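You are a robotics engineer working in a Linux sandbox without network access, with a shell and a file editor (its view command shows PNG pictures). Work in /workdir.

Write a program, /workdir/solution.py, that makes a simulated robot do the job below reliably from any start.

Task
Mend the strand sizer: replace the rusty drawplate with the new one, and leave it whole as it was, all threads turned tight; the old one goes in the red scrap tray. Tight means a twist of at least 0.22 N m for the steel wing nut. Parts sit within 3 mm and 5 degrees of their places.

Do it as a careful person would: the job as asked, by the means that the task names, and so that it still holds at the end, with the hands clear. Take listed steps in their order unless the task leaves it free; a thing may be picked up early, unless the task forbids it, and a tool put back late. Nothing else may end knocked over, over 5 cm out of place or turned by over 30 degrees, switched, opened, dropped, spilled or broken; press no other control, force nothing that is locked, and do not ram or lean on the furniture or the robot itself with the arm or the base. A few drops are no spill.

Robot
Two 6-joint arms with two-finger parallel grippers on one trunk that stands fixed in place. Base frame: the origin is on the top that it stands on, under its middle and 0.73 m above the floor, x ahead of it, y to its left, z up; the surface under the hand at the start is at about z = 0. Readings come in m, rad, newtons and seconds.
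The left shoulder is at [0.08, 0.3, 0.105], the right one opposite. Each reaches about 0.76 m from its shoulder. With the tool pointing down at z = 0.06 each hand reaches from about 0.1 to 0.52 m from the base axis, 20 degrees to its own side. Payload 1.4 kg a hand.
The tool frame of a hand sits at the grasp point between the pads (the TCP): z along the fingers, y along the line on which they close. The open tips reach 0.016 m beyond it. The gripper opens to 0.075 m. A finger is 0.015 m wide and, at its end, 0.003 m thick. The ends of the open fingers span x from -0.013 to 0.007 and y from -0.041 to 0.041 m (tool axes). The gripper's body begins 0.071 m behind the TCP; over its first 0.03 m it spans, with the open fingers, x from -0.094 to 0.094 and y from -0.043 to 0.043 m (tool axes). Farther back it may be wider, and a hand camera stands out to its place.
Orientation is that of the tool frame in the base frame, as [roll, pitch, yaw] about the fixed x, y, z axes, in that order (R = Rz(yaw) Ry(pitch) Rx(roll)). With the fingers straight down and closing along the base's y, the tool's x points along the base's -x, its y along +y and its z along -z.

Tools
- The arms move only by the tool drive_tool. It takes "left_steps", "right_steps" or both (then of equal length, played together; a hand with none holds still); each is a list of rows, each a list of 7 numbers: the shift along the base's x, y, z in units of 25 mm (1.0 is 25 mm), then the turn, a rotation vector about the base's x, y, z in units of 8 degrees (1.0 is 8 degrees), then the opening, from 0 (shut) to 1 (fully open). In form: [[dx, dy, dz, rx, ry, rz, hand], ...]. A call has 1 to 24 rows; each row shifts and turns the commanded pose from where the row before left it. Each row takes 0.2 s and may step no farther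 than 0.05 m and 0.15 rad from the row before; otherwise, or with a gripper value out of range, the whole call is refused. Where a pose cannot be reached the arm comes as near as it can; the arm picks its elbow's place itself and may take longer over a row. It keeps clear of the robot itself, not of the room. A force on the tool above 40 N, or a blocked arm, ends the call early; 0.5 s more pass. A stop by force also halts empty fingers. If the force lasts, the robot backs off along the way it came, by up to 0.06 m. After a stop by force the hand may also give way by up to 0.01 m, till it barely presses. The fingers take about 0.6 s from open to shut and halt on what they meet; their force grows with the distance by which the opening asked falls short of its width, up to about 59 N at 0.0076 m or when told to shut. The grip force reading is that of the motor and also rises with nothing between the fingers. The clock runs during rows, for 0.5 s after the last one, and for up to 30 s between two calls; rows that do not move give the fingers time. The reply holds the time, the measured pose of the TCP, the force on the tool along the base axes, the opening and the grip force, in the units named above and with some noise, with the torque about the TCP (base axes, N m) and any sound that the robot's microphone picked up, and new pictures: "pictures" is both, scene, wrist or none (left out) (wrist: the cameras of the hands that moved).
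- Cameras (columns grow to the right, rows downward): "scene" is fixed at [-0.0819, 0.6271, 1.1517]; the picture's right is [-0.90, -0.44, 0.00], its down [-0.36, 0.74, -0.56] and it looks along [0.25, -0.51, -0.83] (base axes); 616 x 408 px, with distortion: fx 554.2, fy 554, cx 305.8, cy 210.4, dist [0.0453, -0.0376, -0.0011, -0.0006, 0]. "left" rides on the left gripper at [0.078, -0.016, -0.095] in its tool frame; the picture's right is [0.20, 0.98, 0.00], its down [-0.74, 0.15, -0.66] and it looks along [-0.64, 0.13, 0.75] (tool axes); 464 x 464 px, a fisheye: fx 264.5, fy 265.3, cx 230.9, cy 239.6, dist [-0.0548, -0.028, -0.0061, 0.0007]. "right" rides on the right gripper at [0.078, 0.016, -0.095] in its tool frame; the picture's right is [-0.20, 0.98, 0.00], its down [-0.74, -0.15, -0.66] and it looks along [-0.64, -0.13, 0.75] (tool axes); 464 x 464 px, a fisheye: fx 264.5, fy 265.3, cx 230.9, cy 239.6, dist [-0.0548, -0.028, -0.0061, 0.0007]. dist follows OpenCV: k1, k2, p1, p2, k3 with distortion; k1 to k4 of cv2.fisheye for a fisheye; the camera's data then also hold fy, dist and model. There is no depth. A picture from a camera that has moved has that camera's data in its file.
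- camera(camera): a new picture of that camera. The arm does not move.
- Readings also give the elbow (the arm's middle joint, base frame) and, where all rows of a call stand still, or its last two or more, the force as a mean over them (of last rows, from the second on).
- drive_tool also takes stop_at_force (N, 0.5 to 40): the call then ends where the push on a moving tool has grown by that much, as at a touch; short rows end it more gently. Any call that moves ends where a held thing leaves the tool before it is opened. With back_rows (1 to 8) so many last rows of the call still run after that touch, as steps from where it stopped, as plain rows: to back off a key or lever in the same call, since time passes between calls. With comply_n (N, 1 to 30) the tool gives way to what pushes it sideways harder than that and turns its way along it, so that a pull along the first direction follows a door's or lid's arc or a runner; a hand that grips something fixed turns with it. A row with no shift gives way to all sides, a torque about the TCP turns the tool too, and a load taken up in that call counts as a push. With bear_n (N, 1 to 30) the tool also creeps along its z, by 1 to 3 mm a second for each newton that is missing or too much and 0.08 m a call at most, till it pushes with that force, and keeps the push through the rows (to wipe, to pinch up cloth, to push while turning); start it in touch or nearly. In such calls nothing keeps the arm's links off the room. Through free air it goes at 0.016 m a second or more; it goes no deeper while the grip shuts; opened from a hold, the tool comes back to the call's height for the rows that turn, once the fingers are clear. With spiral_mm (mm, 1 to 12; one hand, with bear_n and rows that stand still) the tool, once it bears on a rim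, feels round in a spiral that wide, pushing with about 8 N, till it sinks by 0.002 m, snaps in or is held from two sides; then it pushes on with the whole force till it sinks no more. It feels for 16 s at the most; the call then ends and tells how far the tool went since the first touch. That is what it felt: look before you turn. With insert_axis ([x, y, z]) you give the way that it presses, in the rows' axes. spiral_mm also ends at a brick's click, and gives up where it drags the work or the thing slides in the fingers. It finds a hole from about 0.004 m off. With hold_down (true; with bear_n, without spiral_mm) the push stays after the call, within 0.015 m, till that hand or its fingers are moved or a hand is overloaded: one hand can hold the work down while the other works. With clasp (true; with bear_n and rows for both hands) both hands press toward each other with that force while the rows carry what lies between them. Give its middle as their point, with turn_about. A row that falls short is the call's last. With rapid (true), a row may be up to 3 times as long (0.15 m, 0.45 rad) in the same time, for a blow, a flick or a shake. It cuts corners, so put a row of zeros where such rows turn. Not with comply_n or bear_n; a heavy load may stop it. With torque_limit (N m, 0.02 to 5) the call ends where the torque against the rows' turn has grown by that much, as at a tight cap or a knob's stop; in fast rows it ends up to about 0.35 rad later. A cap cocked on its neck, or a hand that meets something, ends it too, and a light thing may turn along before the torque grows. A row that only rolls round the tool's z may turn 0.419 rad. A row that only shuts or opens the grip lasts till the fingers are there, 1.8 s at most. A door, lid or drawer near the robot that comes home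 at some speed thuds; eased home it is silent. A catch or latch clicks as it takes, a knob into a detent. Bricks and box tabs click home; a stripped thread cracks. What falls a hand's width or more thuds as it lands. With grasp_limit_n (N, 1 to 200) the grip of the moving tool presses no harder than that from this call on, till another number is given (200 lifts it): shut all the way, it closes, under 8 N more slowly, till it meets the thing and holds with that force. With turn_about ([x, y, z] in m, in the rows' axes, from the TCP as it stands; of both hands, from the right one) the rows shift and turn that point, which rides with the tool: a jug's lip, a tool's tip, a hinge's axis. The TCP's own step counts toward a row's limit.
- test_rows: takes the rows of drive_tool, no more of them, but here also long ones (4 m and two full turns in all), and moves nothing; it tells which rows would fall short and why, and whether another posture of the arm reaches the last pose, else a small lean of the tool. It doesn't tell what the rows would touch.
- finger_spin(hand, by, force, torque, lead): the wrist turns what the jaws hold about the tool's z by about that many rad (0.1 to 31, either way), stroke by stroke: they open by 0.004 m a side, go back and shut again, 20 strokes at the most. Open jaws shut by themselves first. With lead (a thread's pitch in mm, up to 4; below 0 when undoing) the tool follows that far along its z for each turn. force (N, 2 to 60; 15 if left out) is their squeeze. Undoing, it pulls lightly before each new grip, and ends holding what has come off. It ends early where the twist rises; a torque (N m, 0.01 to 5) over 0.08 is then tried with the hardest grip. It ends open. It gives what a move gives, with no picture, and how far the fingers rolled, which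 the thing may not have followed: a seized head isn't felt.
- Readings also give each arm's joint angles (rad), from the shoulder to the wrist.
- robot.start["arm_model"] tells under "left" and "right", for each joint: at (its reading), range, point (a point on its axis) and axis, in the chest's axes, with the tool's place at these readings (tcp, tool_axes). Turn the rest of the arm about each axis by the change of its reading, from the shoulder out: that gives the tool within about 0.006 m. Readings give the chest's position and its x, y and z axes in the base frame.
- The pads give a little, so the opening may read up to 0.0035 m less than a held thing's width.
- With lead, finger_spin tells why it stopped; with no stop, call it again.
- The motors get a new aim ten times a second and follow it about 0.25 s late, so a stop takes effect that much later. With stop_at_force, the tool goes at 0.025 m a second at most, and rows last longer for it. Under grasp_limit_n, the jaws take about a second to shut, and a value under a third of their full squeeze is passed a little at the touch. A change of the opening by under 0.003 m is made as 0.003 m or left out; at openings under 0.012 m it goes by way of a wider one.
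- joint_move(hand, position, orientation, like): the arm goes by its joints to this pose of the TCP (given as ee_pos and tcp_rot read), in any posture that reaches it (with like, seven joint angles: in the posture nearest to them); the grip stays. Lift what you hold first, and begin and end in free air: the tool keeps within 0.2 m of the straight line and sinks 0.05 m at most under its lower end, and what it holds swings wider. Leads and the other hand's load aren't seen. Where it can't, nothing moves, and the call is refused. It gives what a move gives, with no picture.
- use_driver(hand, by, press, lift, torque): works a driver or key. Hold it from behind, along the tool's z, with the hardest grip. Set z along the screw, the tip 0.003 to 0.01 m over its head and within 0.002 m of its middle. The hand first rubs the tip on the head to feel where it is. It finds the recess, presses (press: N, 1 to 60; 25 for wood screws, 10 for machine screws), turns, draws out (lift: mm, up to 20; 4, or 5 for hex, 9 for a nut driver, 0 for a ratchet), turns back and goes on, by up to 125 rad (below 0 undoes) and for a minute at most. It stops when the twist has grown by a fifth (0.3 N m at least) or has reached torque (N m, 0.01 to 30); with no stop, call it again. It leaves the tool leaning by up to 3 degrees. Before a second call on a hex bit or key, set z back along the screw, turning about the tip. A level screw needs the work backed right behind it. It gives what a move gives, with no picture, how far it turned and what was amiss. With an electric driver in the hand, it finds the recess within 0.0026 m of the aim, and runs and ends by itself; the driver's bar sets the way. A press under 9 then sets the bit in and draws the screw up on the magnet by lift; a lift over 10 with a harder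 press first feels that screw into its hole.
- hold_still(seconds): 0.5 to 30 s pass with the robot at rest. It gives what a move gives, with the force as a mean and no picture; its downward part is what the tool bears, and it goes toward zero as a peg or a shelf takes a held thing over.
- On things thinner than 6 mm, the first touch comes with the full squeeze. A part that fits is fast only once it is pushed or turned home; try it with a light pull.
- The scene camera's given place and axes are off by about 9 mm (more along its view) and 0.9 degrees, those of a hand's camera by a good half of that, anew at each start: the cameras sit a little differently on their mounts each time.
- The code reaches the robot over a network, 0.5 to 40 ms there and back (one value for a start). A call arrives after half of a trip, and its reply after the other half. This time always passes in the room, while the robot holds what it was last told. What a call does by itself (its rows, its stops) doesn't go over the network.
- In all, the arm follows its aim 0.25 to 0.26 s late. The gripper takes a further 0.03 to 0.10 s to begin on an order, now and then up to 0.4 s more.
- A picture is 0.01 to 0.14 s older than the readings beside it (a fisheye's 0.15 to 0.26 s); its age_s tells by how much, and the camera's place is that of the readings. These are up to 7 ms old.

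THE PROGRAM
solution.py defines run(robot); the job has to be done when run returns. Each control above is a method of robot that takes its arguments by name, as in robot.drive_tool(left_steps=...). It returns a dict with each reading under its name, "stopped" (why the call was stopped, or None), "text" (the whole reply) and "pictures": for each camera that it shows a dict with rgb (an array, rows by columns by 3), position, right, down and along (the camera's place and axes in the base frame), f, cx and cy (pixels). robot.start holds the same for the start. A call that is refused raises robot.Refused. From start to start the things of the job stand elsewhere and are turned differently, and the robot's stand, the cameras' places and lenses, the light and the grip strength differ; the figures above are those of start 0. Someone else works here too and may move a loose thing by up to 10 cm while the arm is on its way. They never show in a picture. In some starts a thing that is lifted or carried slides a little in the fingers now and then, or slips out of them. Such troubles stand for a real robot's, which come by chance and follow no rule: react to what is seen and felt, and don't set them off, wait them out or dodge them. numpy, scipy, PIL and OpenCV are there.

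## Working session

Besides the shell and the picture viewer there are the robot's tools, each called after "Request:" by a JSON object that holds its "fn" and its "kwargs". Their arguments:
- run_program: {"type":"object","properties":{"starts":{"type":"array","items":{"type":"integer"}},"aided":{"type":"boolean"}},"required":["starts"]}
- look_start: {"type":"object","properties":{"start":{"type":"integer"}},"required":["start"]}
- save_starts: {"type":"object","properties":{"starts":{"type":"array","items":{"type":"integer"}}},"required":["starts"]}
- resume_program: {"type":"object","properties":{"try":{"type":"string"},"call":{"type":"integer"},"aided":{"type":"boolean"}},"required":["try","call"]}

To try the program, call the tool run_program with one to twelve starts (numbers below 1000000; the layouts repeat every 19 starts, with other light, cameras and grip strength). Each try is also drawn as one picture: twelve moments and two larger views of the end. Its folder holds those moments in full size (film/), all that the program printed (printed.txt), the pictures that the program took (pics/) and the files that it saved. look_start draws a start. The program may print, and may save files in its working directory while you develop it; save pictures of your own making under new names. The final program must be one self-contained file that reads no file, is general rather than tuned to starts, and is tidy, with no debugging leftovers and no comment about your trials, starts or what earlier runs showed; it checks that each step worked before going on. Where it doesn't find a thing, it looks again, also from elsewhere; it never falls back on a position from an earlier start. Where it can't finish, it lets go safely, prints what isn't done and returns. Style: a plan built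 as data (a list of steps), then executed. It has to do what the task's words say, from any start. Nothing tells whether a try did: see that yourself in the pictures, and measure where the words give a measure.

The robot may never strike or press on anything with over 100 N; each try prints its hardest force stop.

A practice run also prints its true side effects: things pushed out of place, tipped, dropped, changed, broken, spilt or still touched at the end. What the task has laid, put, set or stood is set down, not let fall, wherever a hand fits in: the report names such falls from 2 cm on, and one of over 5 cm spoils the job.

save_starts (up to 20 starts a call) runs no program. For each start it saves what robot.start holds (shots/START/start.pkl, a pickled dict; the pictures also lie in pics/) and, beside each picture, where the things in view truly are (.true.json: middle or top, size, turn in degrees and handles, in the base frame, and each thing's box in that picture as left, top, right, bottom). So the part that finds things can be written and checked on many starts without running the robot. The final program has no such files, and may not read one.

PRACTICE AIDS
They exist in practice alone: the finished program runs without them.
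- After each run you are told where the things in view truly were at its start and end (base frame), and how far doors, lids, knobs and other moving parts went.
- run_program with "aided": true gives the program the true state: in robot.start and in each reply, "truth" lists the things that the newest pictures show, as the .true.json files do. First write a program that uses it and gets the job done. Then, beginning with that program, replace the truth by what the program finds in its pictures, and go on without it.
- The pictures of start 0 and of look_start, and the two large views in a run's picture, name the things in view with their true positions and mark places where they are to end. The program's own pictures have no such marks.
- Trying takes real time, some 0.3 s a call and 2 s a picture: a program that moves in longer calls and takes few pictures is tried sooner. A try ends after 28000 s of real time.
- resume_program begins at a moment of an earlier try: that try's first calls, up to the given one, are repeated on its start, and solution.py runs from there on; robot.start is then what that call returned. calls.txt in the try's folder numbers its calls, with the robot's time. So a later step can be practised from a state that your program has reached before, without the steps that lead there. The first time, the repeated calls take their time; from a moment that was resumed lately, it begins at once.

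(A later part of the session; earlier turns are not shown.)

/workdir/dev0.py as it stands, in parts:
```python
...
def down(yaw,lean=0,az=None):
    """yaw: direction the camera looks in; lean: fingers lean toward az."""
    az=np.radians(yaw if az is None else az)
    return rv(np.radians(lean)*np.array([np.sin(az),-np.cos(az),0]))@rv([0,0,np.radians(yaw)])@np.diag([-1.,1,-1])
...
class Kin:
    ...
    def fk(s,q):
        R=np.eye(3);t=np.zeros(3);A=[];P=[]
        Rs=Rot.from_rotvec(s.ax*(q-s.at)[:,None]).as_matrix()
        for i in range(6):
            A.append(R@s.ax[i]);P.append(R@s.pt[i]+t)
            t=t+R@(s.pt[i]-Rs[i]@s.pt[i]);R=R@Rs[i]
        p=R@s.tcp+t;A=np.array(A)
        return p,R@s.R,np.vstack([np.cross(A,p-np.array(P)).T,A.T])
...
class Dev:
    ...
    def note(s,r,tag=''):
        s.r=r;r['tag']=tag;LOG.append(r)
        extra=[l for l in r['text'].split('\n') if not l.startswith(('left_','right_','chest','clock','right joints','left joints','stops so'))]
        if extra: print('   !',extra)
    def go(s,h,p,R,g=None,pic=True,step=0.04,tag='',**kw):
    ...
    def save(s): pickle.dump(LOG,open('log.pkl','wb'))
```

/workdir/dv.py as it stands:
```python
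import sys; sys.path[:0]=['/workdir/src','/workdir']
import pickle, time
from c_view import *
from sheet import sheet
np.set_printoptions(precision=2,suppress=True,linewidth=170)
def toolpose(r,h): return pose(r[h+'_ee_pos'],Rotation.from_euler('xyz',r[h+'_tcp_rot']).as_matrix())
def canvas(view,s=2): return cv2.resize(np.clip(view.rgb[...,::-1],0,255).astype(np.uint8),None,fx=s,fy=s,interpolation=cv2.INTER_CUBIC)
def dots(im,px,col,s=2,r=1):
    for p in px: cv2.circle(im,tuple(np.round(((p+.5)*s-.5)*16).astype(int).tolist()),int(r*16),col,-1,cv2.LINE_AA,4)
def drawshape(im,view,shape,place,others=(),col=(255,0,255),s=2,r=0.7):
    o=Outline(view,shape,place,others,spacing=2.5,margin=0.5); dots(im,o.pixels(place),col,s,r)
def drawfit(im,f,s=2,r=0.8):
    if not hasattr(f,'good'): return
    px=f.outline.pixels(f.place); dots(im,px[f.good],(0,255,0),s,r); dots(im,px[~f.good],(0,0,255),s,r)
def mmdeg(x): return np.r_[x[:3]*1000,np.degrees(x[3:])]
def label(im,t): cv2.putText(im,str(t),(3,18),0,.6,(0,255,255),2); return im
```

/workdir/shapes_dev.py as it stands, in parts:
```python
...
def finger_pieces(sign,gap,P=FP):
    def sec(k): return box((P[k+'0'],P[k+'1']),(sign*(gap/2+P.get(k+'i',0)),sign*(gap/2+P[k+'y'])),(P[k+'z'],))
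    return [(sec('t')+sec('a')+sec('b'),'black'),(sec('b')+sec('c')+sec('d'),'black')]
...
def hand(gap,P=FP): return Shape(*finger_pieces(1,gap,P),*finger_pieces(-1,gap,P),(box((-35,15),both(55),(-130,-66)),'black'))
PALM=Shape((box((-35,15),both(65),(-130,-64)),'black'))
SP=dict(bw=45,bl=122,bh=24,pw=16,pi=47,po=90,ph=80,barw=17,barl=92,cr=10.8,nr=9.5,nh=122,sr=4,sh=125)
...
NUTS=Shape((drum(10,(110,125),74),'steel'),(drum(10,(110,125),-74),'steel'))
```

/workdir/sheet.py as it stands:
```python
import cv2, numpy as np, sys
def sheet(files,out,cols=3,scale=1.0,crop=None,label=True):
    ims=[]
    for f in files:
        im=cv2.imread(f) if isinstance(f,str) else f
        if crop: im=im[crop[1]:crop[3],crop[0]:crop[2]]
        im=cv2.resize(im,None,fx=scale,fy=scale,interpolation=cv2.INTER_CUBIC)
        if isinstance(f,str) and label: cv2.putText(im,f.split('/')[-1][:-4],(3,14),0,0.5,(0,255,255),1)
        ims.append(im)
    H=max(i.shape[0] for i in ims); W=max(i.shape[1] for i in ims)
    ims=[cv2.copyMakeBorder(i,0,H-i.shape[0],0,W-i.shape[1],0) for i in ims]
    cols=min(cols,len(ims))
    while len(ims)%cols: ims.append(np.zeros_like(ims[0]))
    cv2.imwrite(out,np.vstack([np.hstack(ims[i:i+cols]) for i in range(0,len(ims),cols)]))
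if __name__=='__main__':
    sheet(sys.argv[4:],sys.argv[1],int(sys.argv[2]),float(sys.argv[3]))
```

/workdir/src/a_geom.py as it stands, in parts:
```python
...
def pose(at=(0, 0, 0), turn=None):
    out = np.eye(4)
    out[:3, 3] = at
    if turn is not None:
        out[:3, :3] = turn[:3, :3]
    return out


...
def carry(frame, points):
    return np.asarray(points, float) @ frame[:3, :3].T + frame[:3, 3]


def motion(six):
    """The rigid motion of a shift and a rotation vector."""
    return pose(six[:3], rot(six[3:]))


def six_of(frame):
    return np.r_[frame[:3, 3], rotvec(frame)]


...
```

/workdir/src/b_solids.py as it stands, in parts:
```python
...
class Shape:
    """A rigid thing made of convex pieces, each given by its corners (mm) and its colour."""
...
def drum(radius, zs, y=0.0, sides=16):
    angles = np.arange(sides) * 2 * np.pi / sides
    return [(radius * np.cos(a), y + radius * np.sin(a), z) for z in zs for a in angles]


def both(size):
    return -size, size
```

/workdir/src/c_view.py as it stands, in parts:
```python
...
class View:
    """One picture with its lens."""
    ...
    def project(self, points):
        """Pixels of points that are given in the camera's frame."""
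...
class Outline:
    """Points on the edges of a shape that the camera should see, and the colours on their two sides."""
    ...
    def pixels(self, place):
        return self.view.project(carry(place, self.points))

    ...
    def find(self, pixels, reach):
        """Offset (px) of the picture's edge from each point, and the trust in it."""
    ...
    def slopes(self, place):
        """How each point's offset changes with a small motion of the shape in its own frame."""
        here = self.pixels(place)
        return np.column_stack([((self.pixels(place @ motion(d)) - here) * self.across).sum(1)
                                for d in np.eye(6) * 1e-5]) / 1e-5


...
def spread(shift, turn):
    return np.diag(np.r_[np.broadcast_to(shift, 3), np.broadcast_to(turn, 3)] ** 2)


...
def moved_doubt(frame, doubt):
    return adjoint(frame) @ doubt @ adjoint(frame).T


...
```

View /workdir/tmp/a.png

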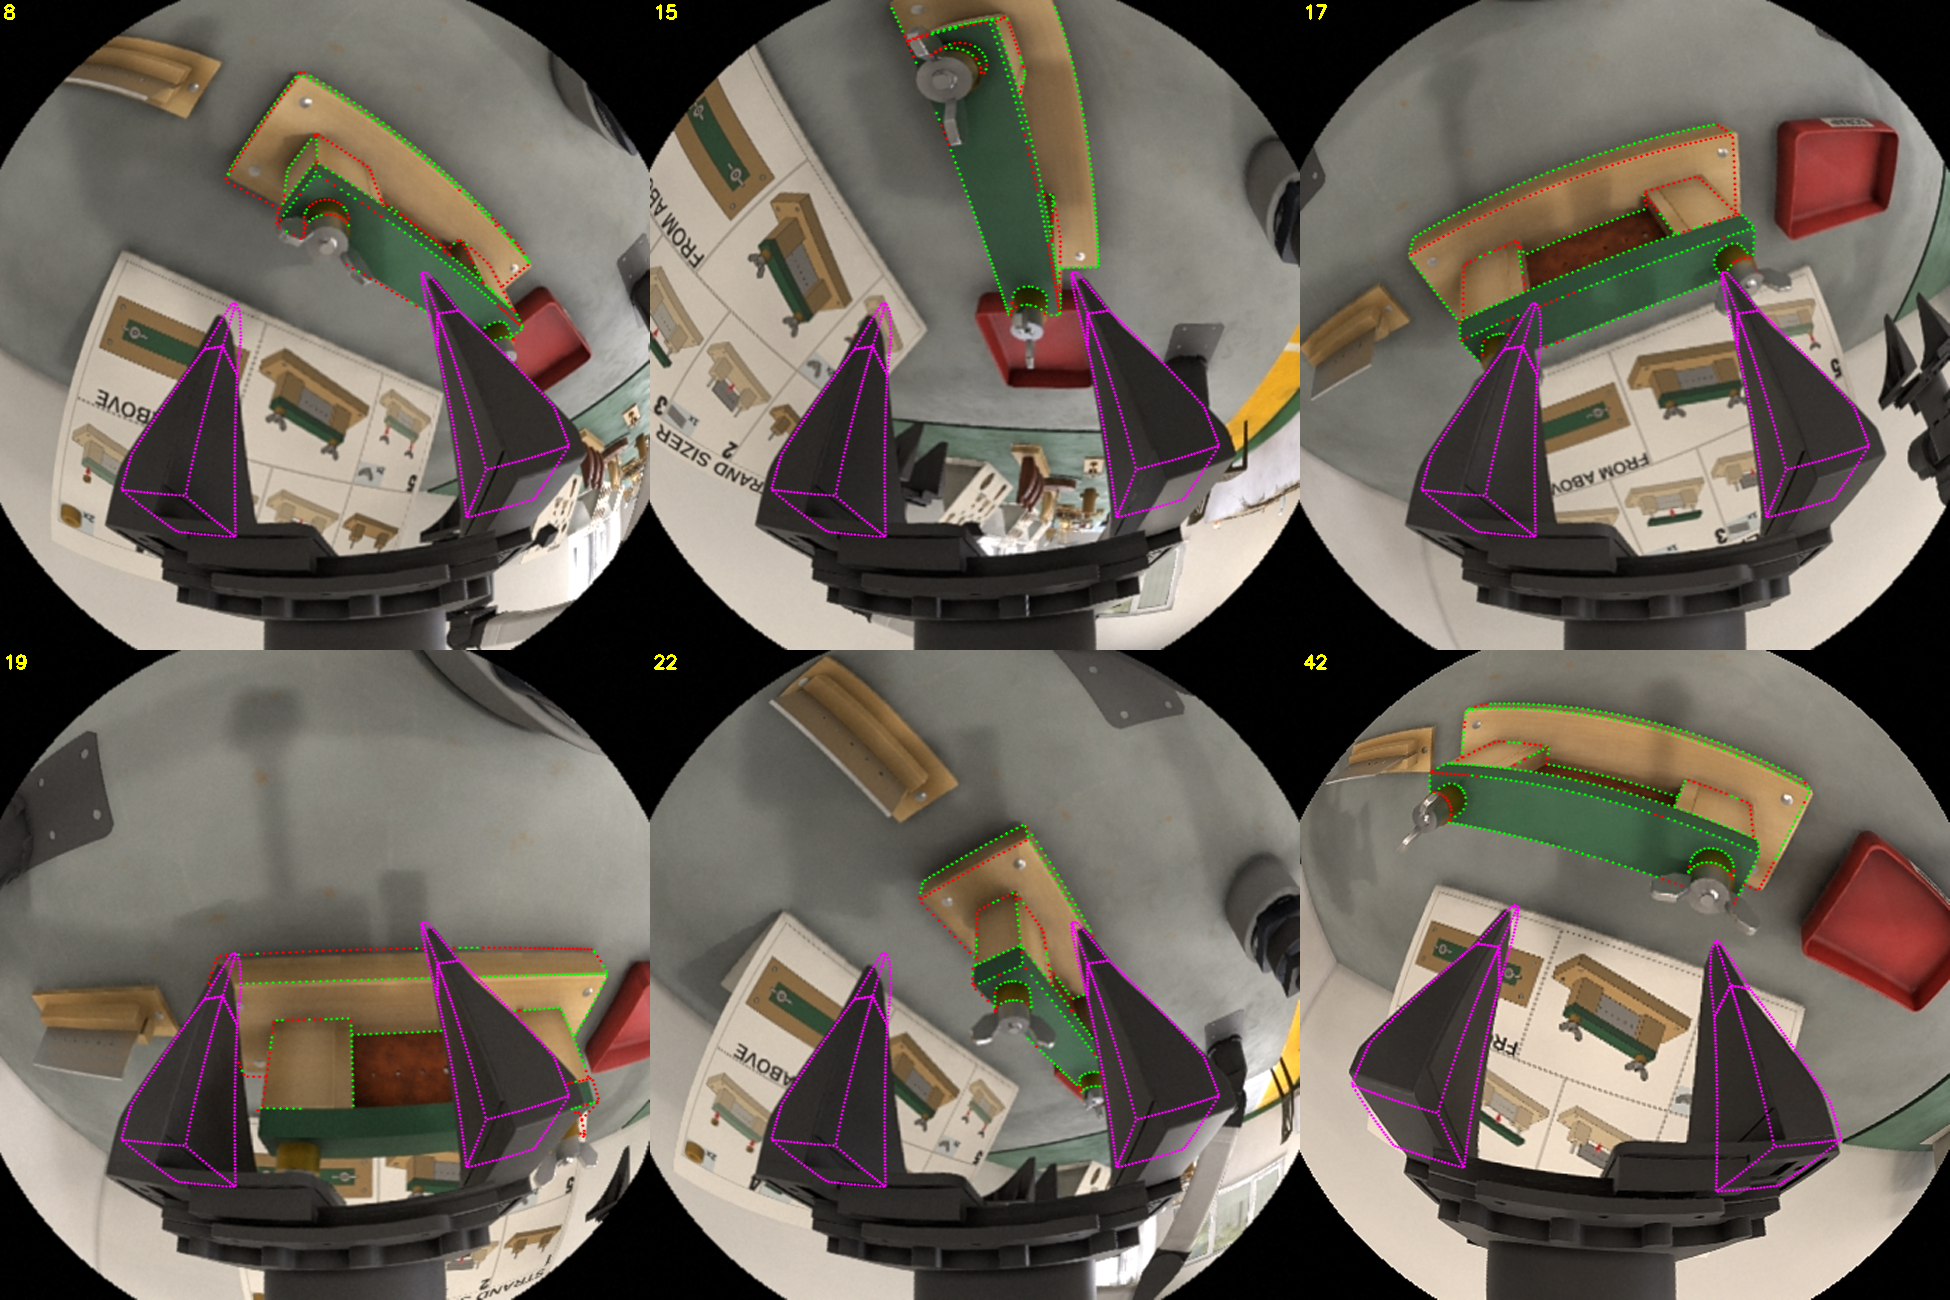

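```bash
cd /workdir; cat > ba.py <<'EOF'
from dv import *
def corners(pieces): return np.vstack([c for c,_ in pieces])*MM
def bundle(obs,P,free,reaches=(4,3,3,2,2,1.5,1.5),psig=3.0,verbose=True,only_border=False):
    """obs: list of dict(view, make(P)->pieces, group, others(place)->list); group: dict(place, start, doubt)"""
    P=dict(P);P0=dict(P)
    groups=[];
    for o in obs:
        if not any(o['group'] is g for g in groups): groups.append(o['group'])
    gi={id(g):i for i,g in enumerate(groups)};n=len(free)
    for reach in reaches:
        rows=[]
        for o in obs:
            g=o['group'];pl=o.get('pre',np.eye(4))@g['place'];S=Shape(*o['make'](P));line=Outline(o['view'],S,pl,o['others'](pl),3.0)
            if len(line.points)<8: continue
            px=line.pixels(pl);found,trust=line.find(px,reach);Jp=line.slopes(pl);Js=[]
            if only_border: trust=trust*line.border
            for k in free:
                C=corners(o['make']({**P,k:P[k]+0.01}));a,b=C[S.ends[line.edges,0]],C[S.ends[line.edges,1]]
                Js.append(((o['view'].project(carry(pl,a+line.share[:,None]*(b-a)))-px)*line.across).sum(1)/0.01)
            rows.append((gi[id(g)],found,trust,np.array(Js).T.reshape(len(px),n),Jp));o['line']=line;o['found']=found;o['trust']=trust;o['pl']=pl
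        x=np.zeros(n+6*len(groups))
        for sc in np.maximum(reach*np.array([.7,.5,.35,.25,.25]),.45):
            H=np.zeros((len(x),len(x)));b=np.zeros(len(x));tot=0;cnt=0;ss=0
            for g,found,trust,Js,Jp in rows:
                idx=np.r_[np.arange(n),n+6*g+np.arange(6)];J=np.c_[Js,Jp];e=found-J@x[idx];w=trust/(1+(e/sc)**2)**2/1.5**2
                H[np.ix_(idx,idx)]+=J.T@(w[:,None]*J);b[idx]+=J.T@(w*found);m=(abs(e)<.9)&(trust>.2);tot+=m.sum();cnt+=(trust>0.2).sum();ss+=(e[m]**2).sum()
            H[:n,:n]+=np.eye(n)/psig**2;b[:n]-=np.array([P[k]-P0[k] for k in free])/psig**2
            for i,g in enumerate(groups):
                st=np.linalg.inv(g['doubt']);sl=slice(n+6*i,n+6*i+6);H[sl,sl]+=st;b[sl]-=st@six_of(inv(g['start'])@g['place'])
            x=np.linalg.solve(H,b)
        for i,k in enumerate(free):P[k]+=x[i]
        for i,g in enumerate(groups): g['place']=g['place']@motion(x[n+6*i:n+6*i+6])
    sd=np.sqrt(np.diag(np.linalg.inv(H)))[:n]
    if verbose: print('inl',round(tot/cnt,3),'rms',round(np.sqrt(ss/tot),3),' '.join(f'{k}={P[k]:.2f}({s:.2f})' for k,s in zip(free,sd)))
    return P
def show(o,s=2):
    im=canvas(o['view'],s);px=o['line'].pixels(o['pl']);g=(abs(o['found'])<.9)&(o['trust']>.2);dots(im,px[g],(0,255,0),s,.8);dots(im,px[~g],(0,0,255),s,.8);return im
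EOF
cat > t2.py <<'EOF'
from shapes_dev import *
from ba import *
res=pickle.load(open('tmp/res.pkl','rb'));obs=[]
Ls={run:pickle.load(open(f'runs/{run}/log.pkl','rb')) for run in ('004_start3','004_start12')}
Hs=hand(75)
for (run,h,i),(pl,H) in res.items():
    r=Ls[run][i];v=View(r['pictures'][h]);P0=inv(v.read)@pose([.23,-.04,0])
    if i in (20,23,24,25,46): continue
    H0=inv(v.read)@toolpose(r,h)
    obs.append(dict(key=(run,h,i),view=v,make=sizer_pieces,group=dict(place=pl,start=P0,doubt=moved_doubt(inv(P0),spread(10*MM,2.5*DEG))),others=lambda p,H=H,H0=H0:[(Hs,H),(Hs,H0),(NUTS,p)]))
def pieces(P):
    out=[(box(both(P['bw']),both(P['bl']),(P['b0'],P['bh'])),'wood')]
    for s in (-1,1): out.append((box(both(P['pw']),(s*P['pi'],s*P['po']),(P['bh'],P['ph'])),'wood'))
    out.append((box(both(1.5),both(55),(P['bh'],79)),'rust'))
    out.append((box(both(P['barw']),both(P['barl']),(80,P['bart'])),'green'))
    for s in (-1,1): out.append((drum(P['cr'],(P['bart'],110),74*s),'brass'))
    return out
for o in obs:o['make']=pieces
P=bundle(obs,dict(SP,b0=0,bart=96),['bw','bl','bh','b0','pw','pi','po','cr','barw','barl','bart'],reaches=(6,5,4,4,3,3,2,2,1.5,1.5))
pickle.dump({o['key']:o['group']['place'] for o in obs},open('tmp/res2.pkl','wb'))
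sheet([show(o,2)[:700] for o in obs if o['key'][0]=='004_start3' and o['key'][2] in (9,17,19,42)],'tmp/a.png',2)
EOF
python3 t2.py
```

```text
inl 0.921 rms 0.306 bw=44.81(0.06) bl=124.85(0.14) bh=21.96(0.15) b0=1.54(0.24) pw=16.75(0.05) pi=47.01(0.10) po=91.69(0.10) cr=10.68(0.05) barw=16.90(0.03) barl=91.71(0.09) bart=95.28(0.08)
```

View /workdir/tmp/a.png

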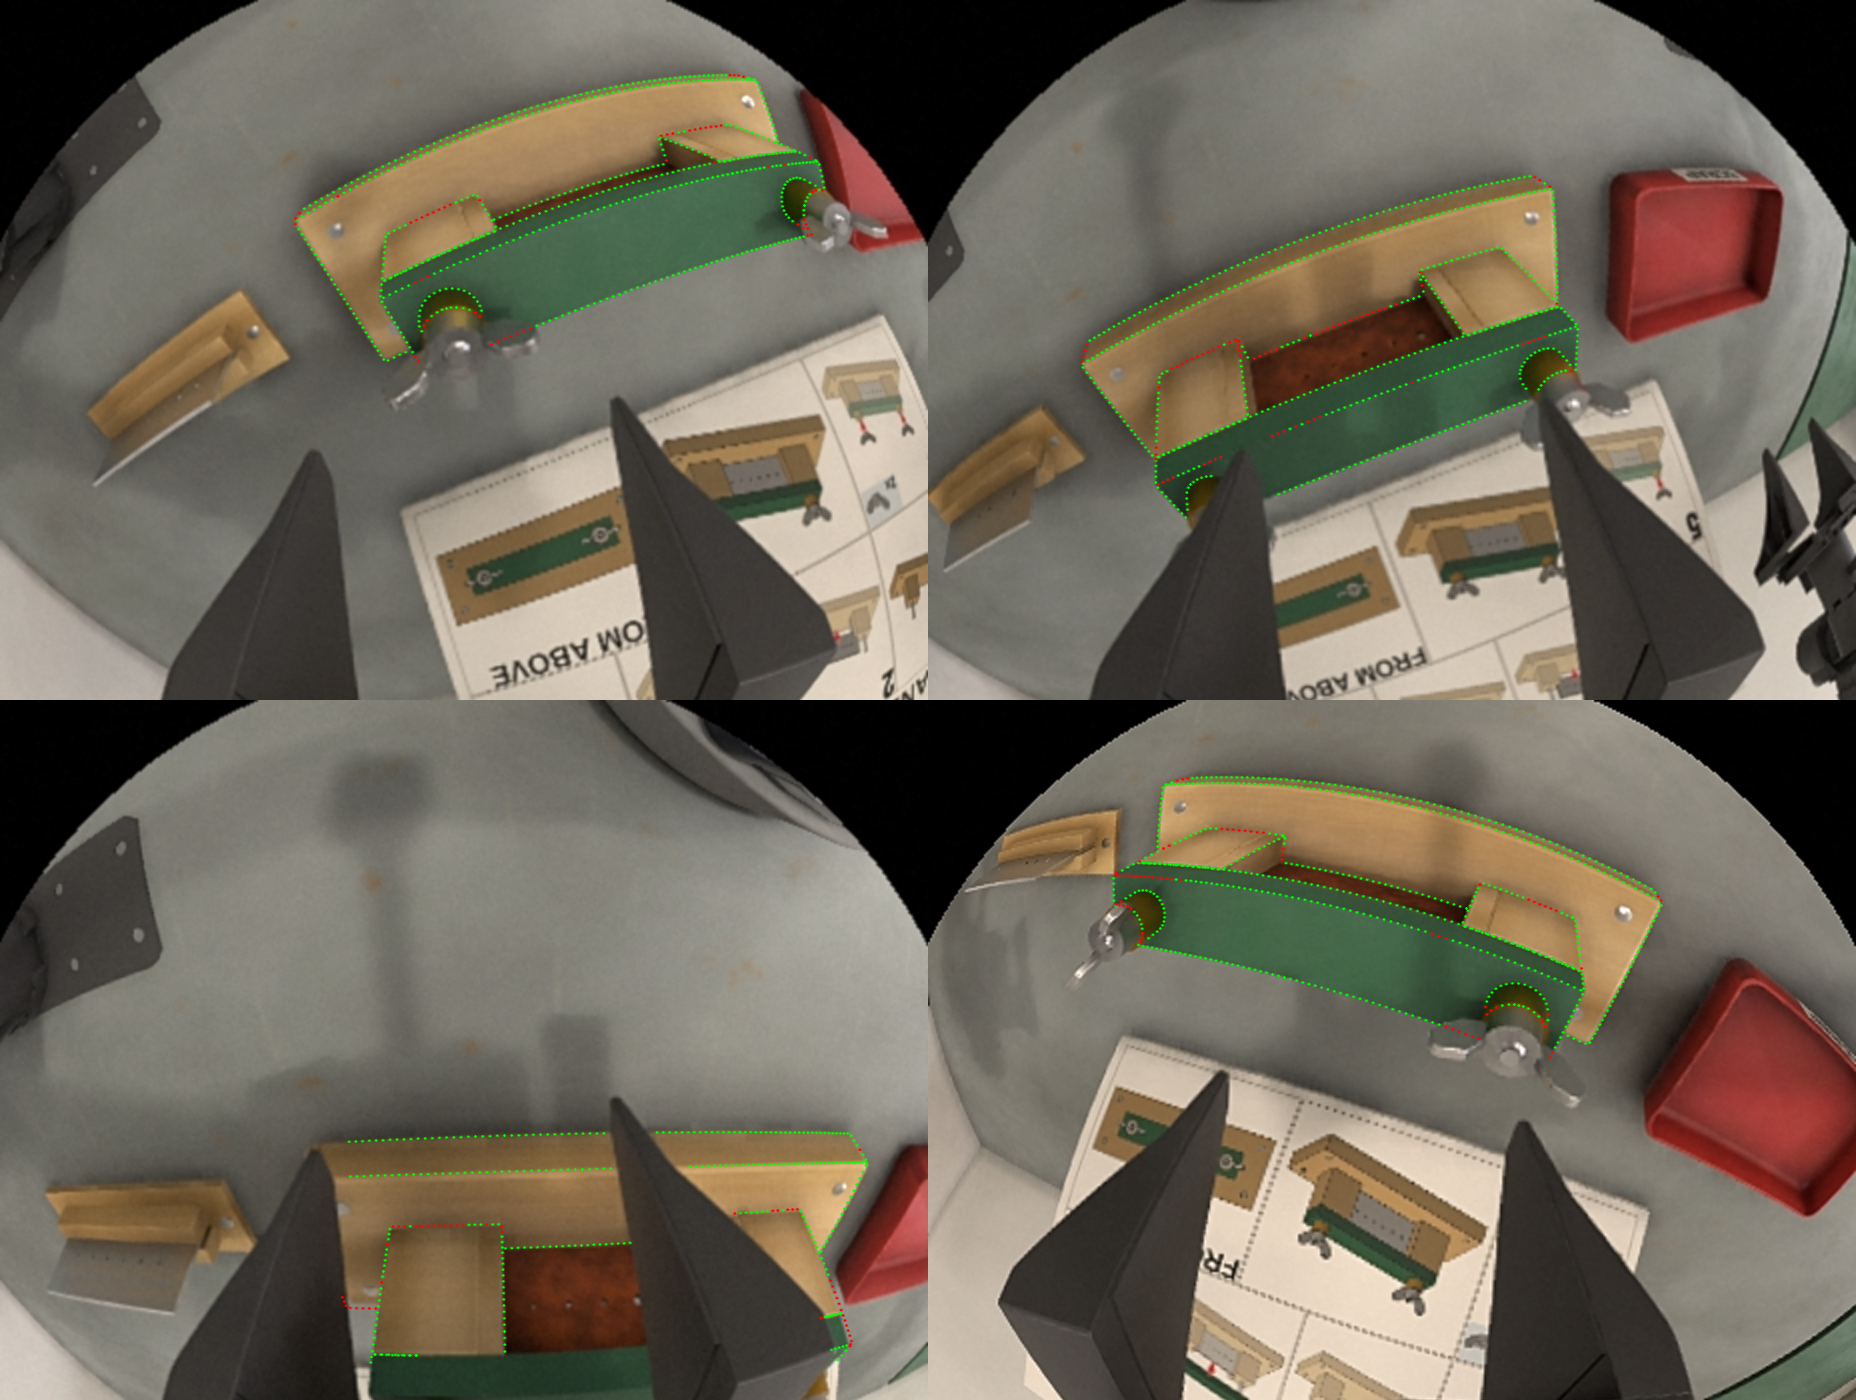

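```bash
cd /workdir; cat > t3.py <<'EOF'
from shapes_dev import *
from dev0 import Kin
from scipy.optimize import least_squares
res=pickle.load(open('tmp/res2.pkl','rb'))
Ls={run:pickle.load(open(f'runs/{run}/log.pkl','rb')) for run in ('004_start3','004_start12')}
for run,L in Ls.items():
  for h in ('right','left'):
    K=Kin(L[0]['arm_model'][h]);D=[]
    for (rn,hh,i),pl in res.items():
        if rn==run and hh==h:
            r=L[i];q=np.array(r[h+'_joint angles'])[[0,1,3,4,5,6]];v=View(r['pictures'][h]);p,R,J=K.fk(q);Tr=toolpose(r,h)
            D.append(dict(i=i,q=q,J=J,Tr=Tr,cam=v.read,true=pose([.23,-.04,0])@inv(pl),fk=mmdeg(six_of(inv(Tr)@pose(p,R))),mount=inv(Tr)@v.read))
    print(run,h,'fk-read rms',np.sqrt((np.array([d['fk'] for d in D])**2).mean(0)),'mount sd',np.std([mmdeg(six_of(inv(D[0]['mount'])@d['mount'])) for d in D],0))
    M0=D[0]['mount']@motion(np.mean([six_of(inv(D[0]['mount'])@d['mount']) for d in D],0))
    def model(x,d,mode):
        dq=x[:6].copy()
        if mode>0: dq[1:4]+=x[12:15]*(-d['J'][2,1:4]-.15)
        w=d['J']@dq;Tt=pose(d['Tr'][:3,3]+w[:3],rot(w[3:])@d['Tr'][:3,:3])
        return Tt@motion(x[6:12])@M0
    for mode in (0,1):
        def f(x): return np.r_[np.concatenate([mmdeg(six_of(inv(pose(d['Tr'][:3,3],np.eye(3)))@model(x,d,mode)@inv(d['true'])@pose(d['Tr'][:3,3])))*[1,1,1,3,3,3] for d in D]),x[:6]/.05,x[6:9]/.005,x[9:12]/.008,x[12:]/.3]
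        s=least_squares(f,np.zeros(15),loss='soft_l1');e=s.fun[:6*len(D)].reshape(-1,6)/[1,1,1,3,3,3]
        print(' mode',mode,'dq',np.degrees(s.x[:6]),'mount',mmdeg(s.x[6:12]),'k',s.x[12:],'rms',np.sqrt((e**2).mean(0)))
    if run=='004_start3' and h=='right':
        for d,ee in zip(D,e): print(d['i'],d['q'],ee)
EOF
python3 t3.py
```

```text
004_start3 right fk-read rms [0.24 0.16 0.15 0.06 0.04 0.09] mount sd [0.24 0.18 0.15 0.04 0.03 0.05]
 mode 0 dq [ 0.16  0.13  1.42 -0.6   1.86  2.64] mount [ 0.   -0.53 -1.08  0.   -0.35  0.06] k [0. 0. 0.] rms [1.43 0.69 0.96 0.25 0.26 0.26]
 mode 1 dq [ 0.19  0.01  0.66 -0.57  1.89  2.67] mount [-0.03 -0.59  0.26 -0.02 -0.3   0.05] k [ 0.01  0.08 -0.03] rms [1.31 0.75 0.74 0.2  0.27 0.26]
8 [ 0.83 -0.01  1.62  1.4   1.56 -0.04] [ 0.68 -0.52  0.34 -0.4   0.01  0.22]
9 [ 0.67 -0.09  1.72  1.38  1.54  0.85] [ 0.25 -1.26 -0.48  0.    0.02 -0.03]
10 [ 0.78 -0.02  1.64  1.39  1.55  0.26] [ 0.07 -0.2  -0.12  0.12  0.08  0.25]
11 [ 0.89 -0.03  1.64  1.4   1.57 -0.34] [-0.29  0.25  0.34  0.08 -0.01  0.18]
12 [ 0.98 -0.1   1.72  1.38  1.59 -0.94] [-0.1  -0.17 -0.    0.05 -0.01  0.13]
13 [ 1.01 -0.21  1.82  1.39  1.59 -1.61] [-0.35 -0.28  0.45  0.06 -0.12  0.22]
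14 [ 0.83 -0.02  1.64  1.38  1.57 -0.04] [ 0.54 -0.53  0.24  0.05  0.06 -0.12]
15 [ 1.1  -0.01  1.63  1.18  1.65 -0.48] [-0.19  0.28  0.11  0.03 -0.01 -0.06]
16 [ 0.88 -0.05  1.67  1.18  1.58  0.88] [ 0.64 -1.11 -0.89  0.1   0.07 -0.14]
17 [ 1.07 -0.19  1.83  1.15  1.63  1.06] [ 0.27 -0.23 -0.23  0.08  0.08 -0.3 ]
18 [ 1.15 -0.21  2.02  1.17  1.63  1.14] [-1.73  0.68  0.67  0.23  0.1   0.06]
19 [ 1.1  -0.09  2.11  1.11  1.61  0.93] [-4.09  0.95 -1.92 -0.52 -0.98 -0.77]
21 [ 1.12 -0.35  2.03  1.29  1.5   0.3 ] [-1.67  1.67  1.24  0.07 -0.02 -0.02]
22 [ 0.74 -0.35  1.95  1.37  1.54 -0.47] [ 0.31  0.14 -0.59 -0.17  0.14  0.1 ]
004_start3 left fk-read rms [0.24 0.21 0.34 0.04 0.06 0.07] mount sd [0.26 0.33 0.24 0.04 0.04 0.03]
 mode 0 dq [-0.83  0.38  1.71  0.17  0.99  1.35] mount [-4.21  4.1  -6.08 -0.07  0.01 -0.04] k [0. 0. 0.] rms [1.17 1.02 1.1  0.17 0.2  0.19]
 mode 1 dq [-0.78  0.47  0.53  0.26  1.02  1.4 ] mount [-4.24  4.16 -3.96 -0.05  0.07 -0.03] k [-0.02  0.12 -0.04] rms [1.04 1.15 0.85 0.17 0.18 0.19]
004_start12 right fk-read rms [0.27 0.14 0.3  0.04 0.05 0.04] mount sd [0.28 0.32 0.31 0.05 0.07 0.03]
 mode 0 dq [-0.69 -0.17  2.18 -1.17  0.49  2.41] mount [-2.95 -1.68  0.28  0.32  0.47  0.06] k [0. 0. 0.] rms [1.53 1.01 0.42 0.2  0.43 0.28]
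 mode 1 dq [-0.66 -0.34  1.82 -0.77  0.52  2.44] mount [-2.96 -1.72  1.51  0.3   0.52  0.05] k [0.03 0.02 0.02] rms [1.45 1.06 0.34 0.17 0.44 0.28]
004_start12 left fk-read rms [0.21 0.26 0.2  0.04 0.05 0.05] mount sd [0.3  0.46 0.36 0.05 0.03 0.04]
 mode 0 dq [-2.63  1.62  1.36  1.03 -1.44 -3.49] mount [ 0.12  1.42 -5.93  0.14 -0.13  0.07] k [0. 0. 0.] rms [1.92 1.74 1.33 0.12 0.31 0.24]
 mode 1 dq [-2.61  2.18 -0.31  1.54 -1.41 -3.45] mount [ 0.22  1.46 -2.83  0.17 -0.07  0.08] k [-0.08  0.15 -0.02] rms [1.74 1.91 0.9  0.14 0.32 0.24]
```

```bash
cd /workdir; cat > t4.py <<'EOF'
from shapes_dev import *
from ba import *
Ls={run:pickle.load(open(f'runs/{run}/log.pkl','rb')) for run in ('004_start3','004_start12')}
mounts={('004_start3','right'):[0,-.55,0,0,-.3,.05],('004_start3','left'):[-4.2,4.1,-4.5,0,0,0],('004_start12','right'):[-2.95,-1.7,1.2,.3,.5,.05],('004_start12','left'):[.2,1.4,-3.5,.15,-.1,.07]}
P=dict(tz=12,t0=2,t1=6,ty=1.5,ti=0, az=5,a0=-5,a1=6,ay=3.5,ai=0, bz=-12,b0=-11,b1=6,by=7.5,bi=0, cz=-57,c0=-30,c1=6,cy=24,ci=2, dz=-68,d0=-34,d1=6,dy=24,di=2)
def mk(gap): return lambda P: finger_pieces(1,gap,P)+finger_pieces(-1,gap,P)
obs=[]
for (run,h),m in mounts.items():
    L=Ls[run];i0=2 if h=='right' else 28;g=None
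    for i in range(i0,i0+5):
        v=View(L[i]['pictures'][h]);m6=np.r_[np.array(m[:3])*MM,np.array(m[3:])*DEG]
        H=inv(motion(m6)@inv(toolpose(L[i],h))@v.read)
        g=g or dict(place=H,start=H,doubt=spread(np.array([.4,.4,1.5])*MM,.15*DEG))
        obs.append(dict(key=(run,h,i),view=v,make=mk(L[i][h+'_finger_gap']*1000),group=g,others=lambda p:[(PALM,p)]))
free=[k for k in P if k not in('dz',)]
tight=[o['group']['doubt'] for o in obs]
for o in obs:o['group']['doubt']=spread(.05*MM,.02*DEG)
P=bundle(obs,P,free,reaches=(12,10,8,6,5,4,3),only_border=True,psig=5)
for o,d in zip(obs,tight):o['group']['doubt']=d
P=bundle(obs,P,free,reaches=(4,3,3,2,2,1.5,1.5),only_border=True,psig=5)
for o in obs[::5]:print(o['key'],mmdeg(six_of(inv(o['group']['start'])@o['group']['place'])))
pickle.dump(P,open('tmp/fp.pkl','wb'))
sheet([show(o,2)[340:800,60:870] for o in obs if o['key'][0]=='004_start3' and o['key'][2] in (2,4,6,28,30,32)],'tmp/a.png',2)
EOF
python3 t4.py
```

```text
inl 0.637 rms 0.469 tz=12.51(0.46) t0=-7.13(1.06) t1=1.83(0.68) ty=1.50(5.00) ti=0.23(0.11) az=9.79(0.67) a0=-5.48(2.06) a1=5.34(0.41) ay=3.40(0.15) ai=-0.69(0.54) bz=-7.65(0.35) b0=-28.65(0.55) b1=4.60(0.23) by=5.04(0.18) bi=0.91(0.06) cz=-57.31(4.68) c0=-30.00(5.00) c1=10.99(1.08) cy=22.12(1.77) ci=2.00(5.00) d0=-70.13(1.81) d1=6.22(0.35) dy=28.94(0.24) di=4.44(0.14)
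inl 0.924 rms 0.273 tz=11.22(0.89) t0=-6.49(0.68) t1=2.62(2.54) ty=1.50(5.00) ti=0.12(0.14) az=10.18(0.93) a0=-5.69(4.60) a1=5.61(0.44) ay=3.14(0.17) ai=0.11(0.12) bz=-8.70(0.79) b0=-24.00(0.50) b1=5.19(0.31) by=4.60(0.21) bi=0.40(0.06) cz=-56.33(3.06) c0=-30.00(5.00) c1=5.08(0.33) cy=24.45(1.24) ci=3.39(0.23) d0=-76.57(2.21) d1=5.34(3.45) dy=29.31(1.41) di=4.29(0.38)
('004_start3', 'right', 2) [ 0.2   0.26  0.56  0.07  0.   -0.13]
('004_start3', 'left', 28) [-0.29 -0.47  1.92  0.11  0.   -0.19]
('004_start12', 'right', 2) [ 0.38  0.79 -1.68  0.06 -0.02 -0.06]
('004_start12', 'left', 28) [-0.34 -0.74 -0.34 -0.02  0.04  0.01]
```

View /workdir/tmp/a.png

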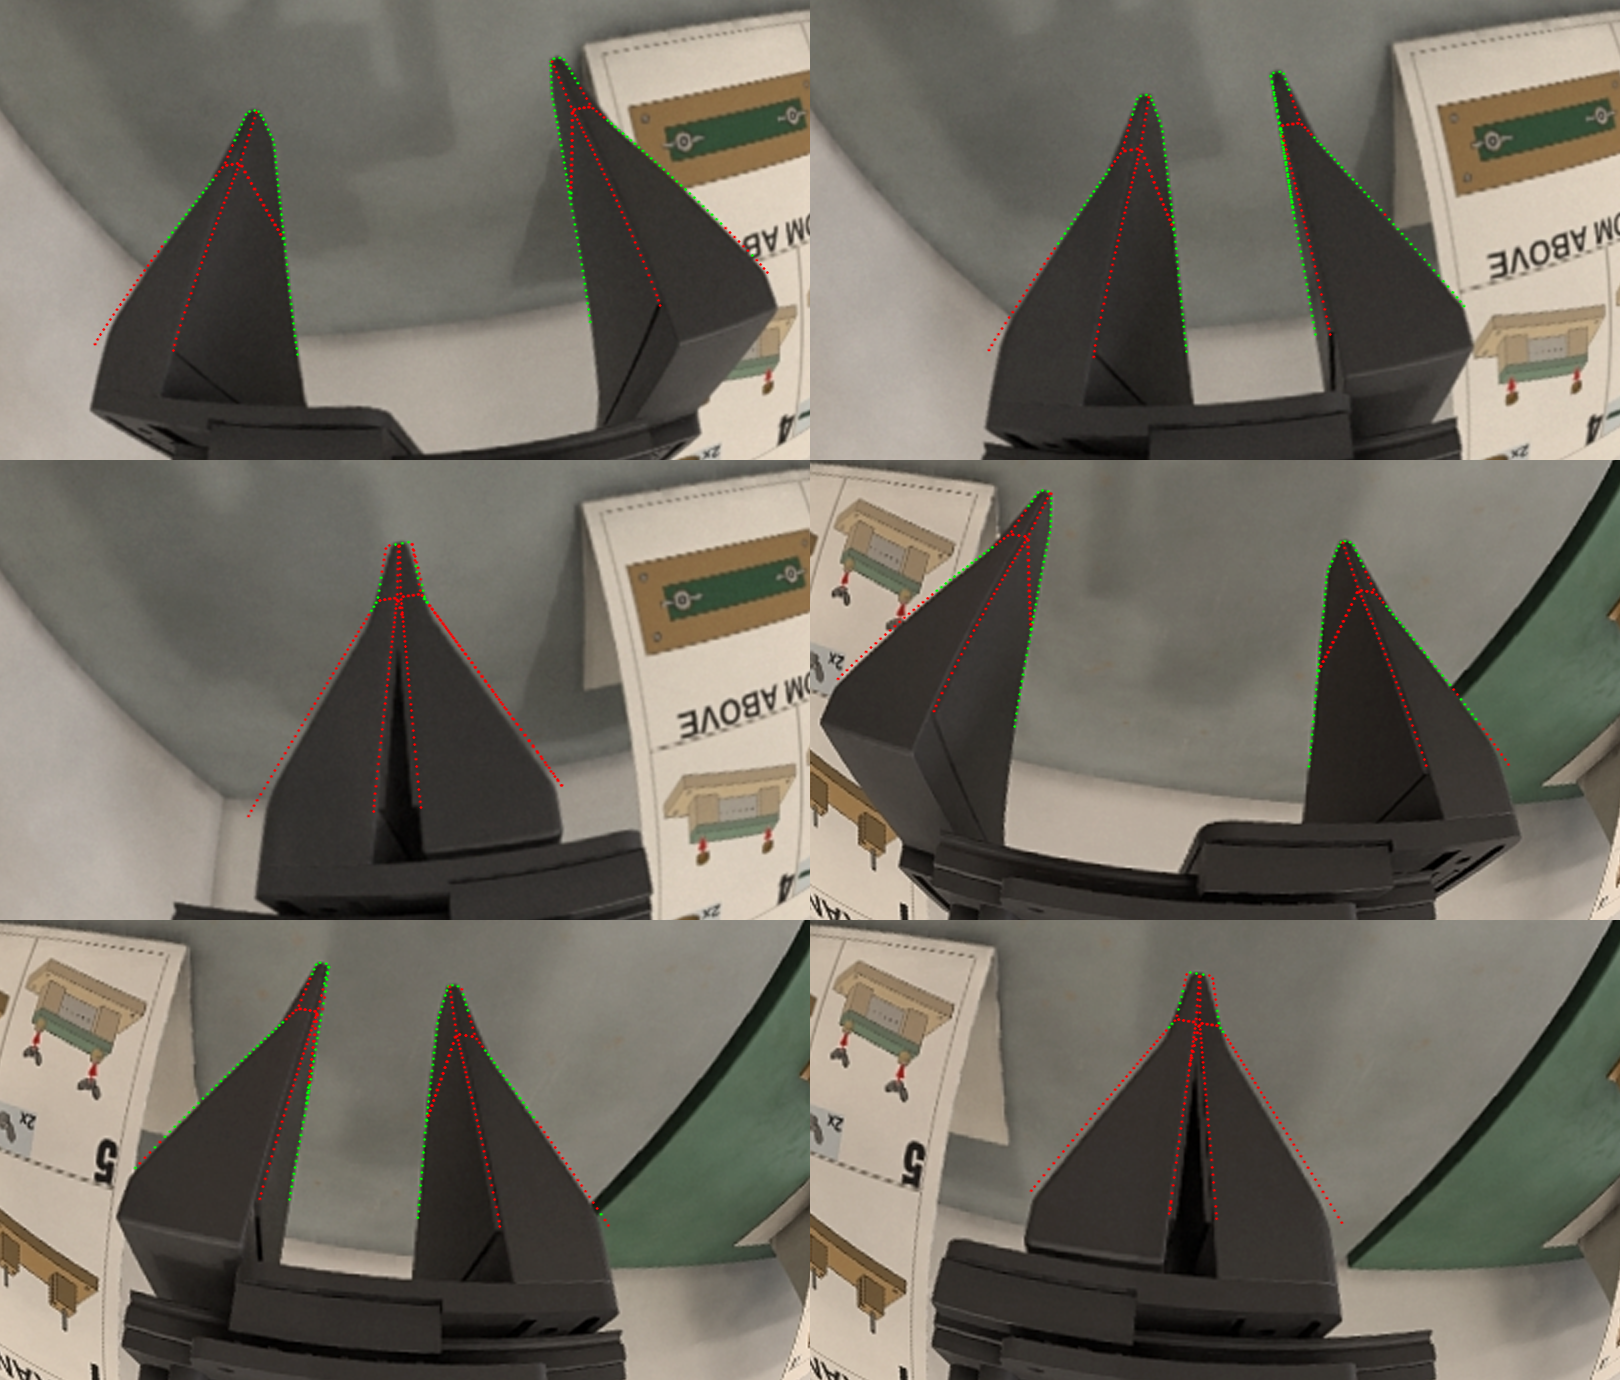

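```bash
cd /workdir; cat > solution.py <<'EOF'
import sys; sys.path.insert(0,'/workdir')
from dev0 import *
def run(robot):
    sys.stdout=open('out.txt','w')
    D=Dev(robot); go=D.go
    def cam(tag): D.note(robot.camera(camera='right'),tag)
    go('right',[0.28,-0.3,0.19],down(0,25),pic=False)
    go('right',[0.24,-0.15,0.25],down(70,45),pic=False)
    go('right',[0.24,-0.02,0.27],down(90,45),pic=False)
    go('left',[0.3,0.25,0.17],down(0,10),pic=False)
    for yaw,g in ((0,1),(0,0.3),(-45,0.3),(-90,0.3),(-90,0),(-90,1),(-135,1)):
        go('left',[0.25,0.06,0.17],down(yaw,5,-60),g=g,pic=False); cam('side')
    go('left',[0.3,0.25,0.17],down(-60,10),pic=False)
    go('right',[0.24,-0.15,0.25],down(70,45),pic=False)
    go('right',[0.26,-0.33,0.17],down(0,10),pic=False)
    go('right',[0.24,-0.48,0.12],down(-40,0),pic=False)
    for g in (1,0.85,0.7,0.55,0.4,0.25,0.12,0.04,0): go('right',[0.24,-0.48,0.12],down(-40,0),g=g,tag='finger')
    D.save(); sys.stdout.close(); sys.stdout=sys.__stdout__
EOF
```

```text
(no output)
```

Request:
{"fn": "run_program", "kwargs": {"starts": [13]}}

```text
start 13: the program crashed; ended at 8 s after 6 calls; force stops 0; side effects: none; picture: runs/005_start13/film.png
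truly, at the start (base frame, m): new drawplate middle [0.23, -0.39, 0.034], turned -90.0 degrees; green clamp bar middle [0.23, -0.14, 0.088], turned -90.0 degrees; brass collar middle [0.23, -0.066, 0.103], turned -90.0 degrees; brass collar middle [0.23, -0.214, 0.103], turned -90.0 degrees; steel wing nut middle [0.23, -0.066, 0.122], turned -90.0 degrees; steel wing nut middle [0.23, -0.214, 0.122], turned -90.0 degrees; rusty drawplate middle [0.23, -0.14, 0.052], turned -90.0 degrees; sizer scrap top [0.25, 0.12, 0.004], turned -90.0 degrees; leaflet middle [0.497, -0.22, 0.133], turned -79.0 degrees; red scrap tray middle [0.25, 0.12, 0.015], turned -90.0 degrees; narrow key stave middle [0.335, 0.62, 0.073], turned 180.0 degrees
truly, at the end (base frame, m): new drawplate middle [0.23, -0.39, 0.034], turned -90.0 degrees; green clamp bar middle [0.23, -0.14, 0.088], turned -90.0 degrees; brass collar middle [0.23, -0.066, 0.103], turned -90.0 degrees; brass collar middle [0.23, -0.214, 0.103], turned -90.0 degrees; steel wing nut middle [0.23, -0.066, 0.122], turned -90.0 degrees; steel wing nut middle [0.23, -0.214, 0.122], turned -90.0 degrees; rusty drawplate middle [0.23, -0.14, 0.052], turned -90.0 degrees; sizer scrap top [0.25, 0.12, 0.004], turned -90.0 degrees; red scrap tray middle [0.25, 0.12, 0.015], turned -90.0 degrees; leaflet middle [0.497, -0.22, 0.133], turned -79.0 degrees
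Traceback (most recent call last):
  File "solution.py", line 12, in run
    go('left',[0.25,0.06,0.17],down(yaw,5,-60),g=g,pic=False); cam('side')
    ~~^^^^^^^^^^^^^^^^^^^^^^^^^^^^^^^^^^^^^^^^^^^^^^^^^^^^^^^
  File "/workdir/dev0.py", line 44, in go
    p0,R0=pose(s.r,h);d=np.array(p)-p0;w=logR(R@R0.T)
          ~~~~^^^^^^^
  File "/workdir/dev0.py", line 10, in pose
    def pose(r,h): return np.array(r[h+'_ee_pos']),Rot.from_euler('xyz',r[h+'_tcp_rot']).as_matrix()
                                   ~^^^^^^^^^^^^^
KeyError: 'left_ee_pos'
```

```bash
cd /workdir; sed -i "s/s.r=r;r\['tag'\]=tag/r={**{k:v for k,v in s.r.items() if k.startswith(('left_','right_','clock'))},**r};s.r=r;r['tag']=tag/" dev0.py; grep -n "def note" -A2 dev0.py; cat runs/005_start13/out.txt
```

```text
38:    def note(s,r,tag=''):
39-        r={**{k:v for k,v in s.r.items() if k.startswith(('left_','right_','clock'))},**r};s.r=r;r['tag']=tag;LOG.append(r)
40-        extra=[l for l in r['text'].split('\n') if not l.startswith(('left_','right_','chest','clock','right joints','left joints','stops so'))]
1 right [ 0.28 -0.3   0.19] err [3.1 0.4 0.1] [ 0.1  0.3 -0.1] F [0.9, 0.2, 1.4] t 1.4 3.1
2 right [ 0.24 -0.15  0.25] err [-1.3 -0.2  0.3] [ 0.4  0.  -0.1] F [0.6, -1.5, -0.3] t 3.9 5.8
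3 right [ 0.24 -0.02  0.27] err [-0.1 -0.1  0.9] [ 0.  -0.4 -0.1] F [-2.4, -0.9, -2.0] t 5.2 3.3
4 left [0.3  0.25 0.17] err [0.  0.2 0.1] [-0.1  0.2 -0.3] F [1.7, -0.6, 0.3] t 6.5 3.8
5 left [0.25 0.06 0.17] err [-0.7  0.2  0.1] [ 0.1 -0.5  0.1] F [-1.2, 2.0, -1.3] t 8.0 3.0
   ! ['taken']
```

Request:
{"fn": "run_program", "kwargs": {"starts": [13]}}

```text
start 13: the program ran to its end; ended at 32 s after 31 calls; force stops 0; side effects: none; picture: runs/006_start13/film.png
truly, at the start (base frame, m): new drawplate middle [0.23, -0.39, 0.034], turned -90.0 degrees; green clamp bar middle [0.23, -0.14, 0.088], turned -90.0 degrees; brass collar middle [0.23, -0.066, 0.103], turned -90.0 degrees; brass collar middle [0.23, -0.214, 0.103], turned -90.0 degrees; steel wing nut middle [0.23, -0.066, 0.122], turned -90.0 degrees; steel wing nut middle [0.23, -0.214, 0.122], turned -90.0 degrees; rusty drawplate middle [0.23, -0.14, 0.052], turned -90.0 degrees; sizer scrap top [0.25, 0.12, 0.004], turned -90.0 degrees; leaflet middle [0.497, -0.22, 0.133], turned -79.0 degrees; red scrap tray middle [0.25, 0.12, 0.015], turned -90.0 degrees; narrow key stave middle [0.335, 0.62, 0.073], turned 180.0 degrees
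truly, at the end (base frame, m): new drawplate middle [0.23, -0.39, 0.034], turned -90.0 degrees; green clamp bar middle [0.23, -0.14, 0.088], turned -90.0 degrees; brass collar middle [0.23, -0.066, 0.103], turned -90.0 degrees; brass collar middle [0.23, -0.214, 0.103], turned -90.0 degrees; steel wing nut middle [0.23, -0.066, 0.122], turned -90.0 degrees; steel wing nut middle [0.23, -0.214, 0.122], turned -90.0 degrees; rusty drawplate middle [0.23, -0.14, 0.052], turned -90.0 degrees; sizer scrap top [0.25, 0.12, 0.004], turned -90.0 degrees; red scrap tray middle [0.25, 0.12, 0.015], turned -90.0 degrees; leaflet middle [0.497, -0.22, 0.133], turned -79.0 degrees; narrow key stave middle [0.335, 0.62, 0.073], turned 180.0 degrees
```

```bash
cd /workdir; grep -c . runs/006_start13/out.txt; grep UNRE runs/006_start13/out.txt; python3 - <<'EOF'
exec(open('/workdir/dv.py').read())
L=pickle.load(open('/workdir/runs/006_start13/log.pkl','rb'))
ims=[]
for i,r in enumerate(L):
    if r.get('tag')=='side':
        v=View(r['pictures']['right']);s=2.5
        im=cv2.resize((255*np.clip(v.rgb[...,::-1]/170.,0,1)**.7).astype(np.uint8),None,fx=s,fy=s,interpolation=cv2.INTER_CUBIC)
        Tl=inv(v.read)@toolpose(r,'left');g=r['left_finger_gap']/2
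        for sg in (-1,1):
            dots(im,v.project(carry(Tl,[[0,sg*g,z] for z in np.arange(-.07,.0161,.002)])),(255,0,255),s,.7)
            dots(im,v.project(carry(Tl,[[x,sg*g,0] for x in np.arange(-.01,.0101,.002)])),(255,0,255),s,.7)
        c=(v.project(Tl[None,:3,3])[0]*s).astype(int)
        im=cv2.copyMakeBorder(im,400,400,400,400,0)[c[1]+400-130:c[1]+400+370,c[0]+400-230:c[0]+400+230]
        ims.append(label(im.copy(),i))
sheet(ims,'/workdir/tmp/a.png',4)
EOF
```

```text
36
```

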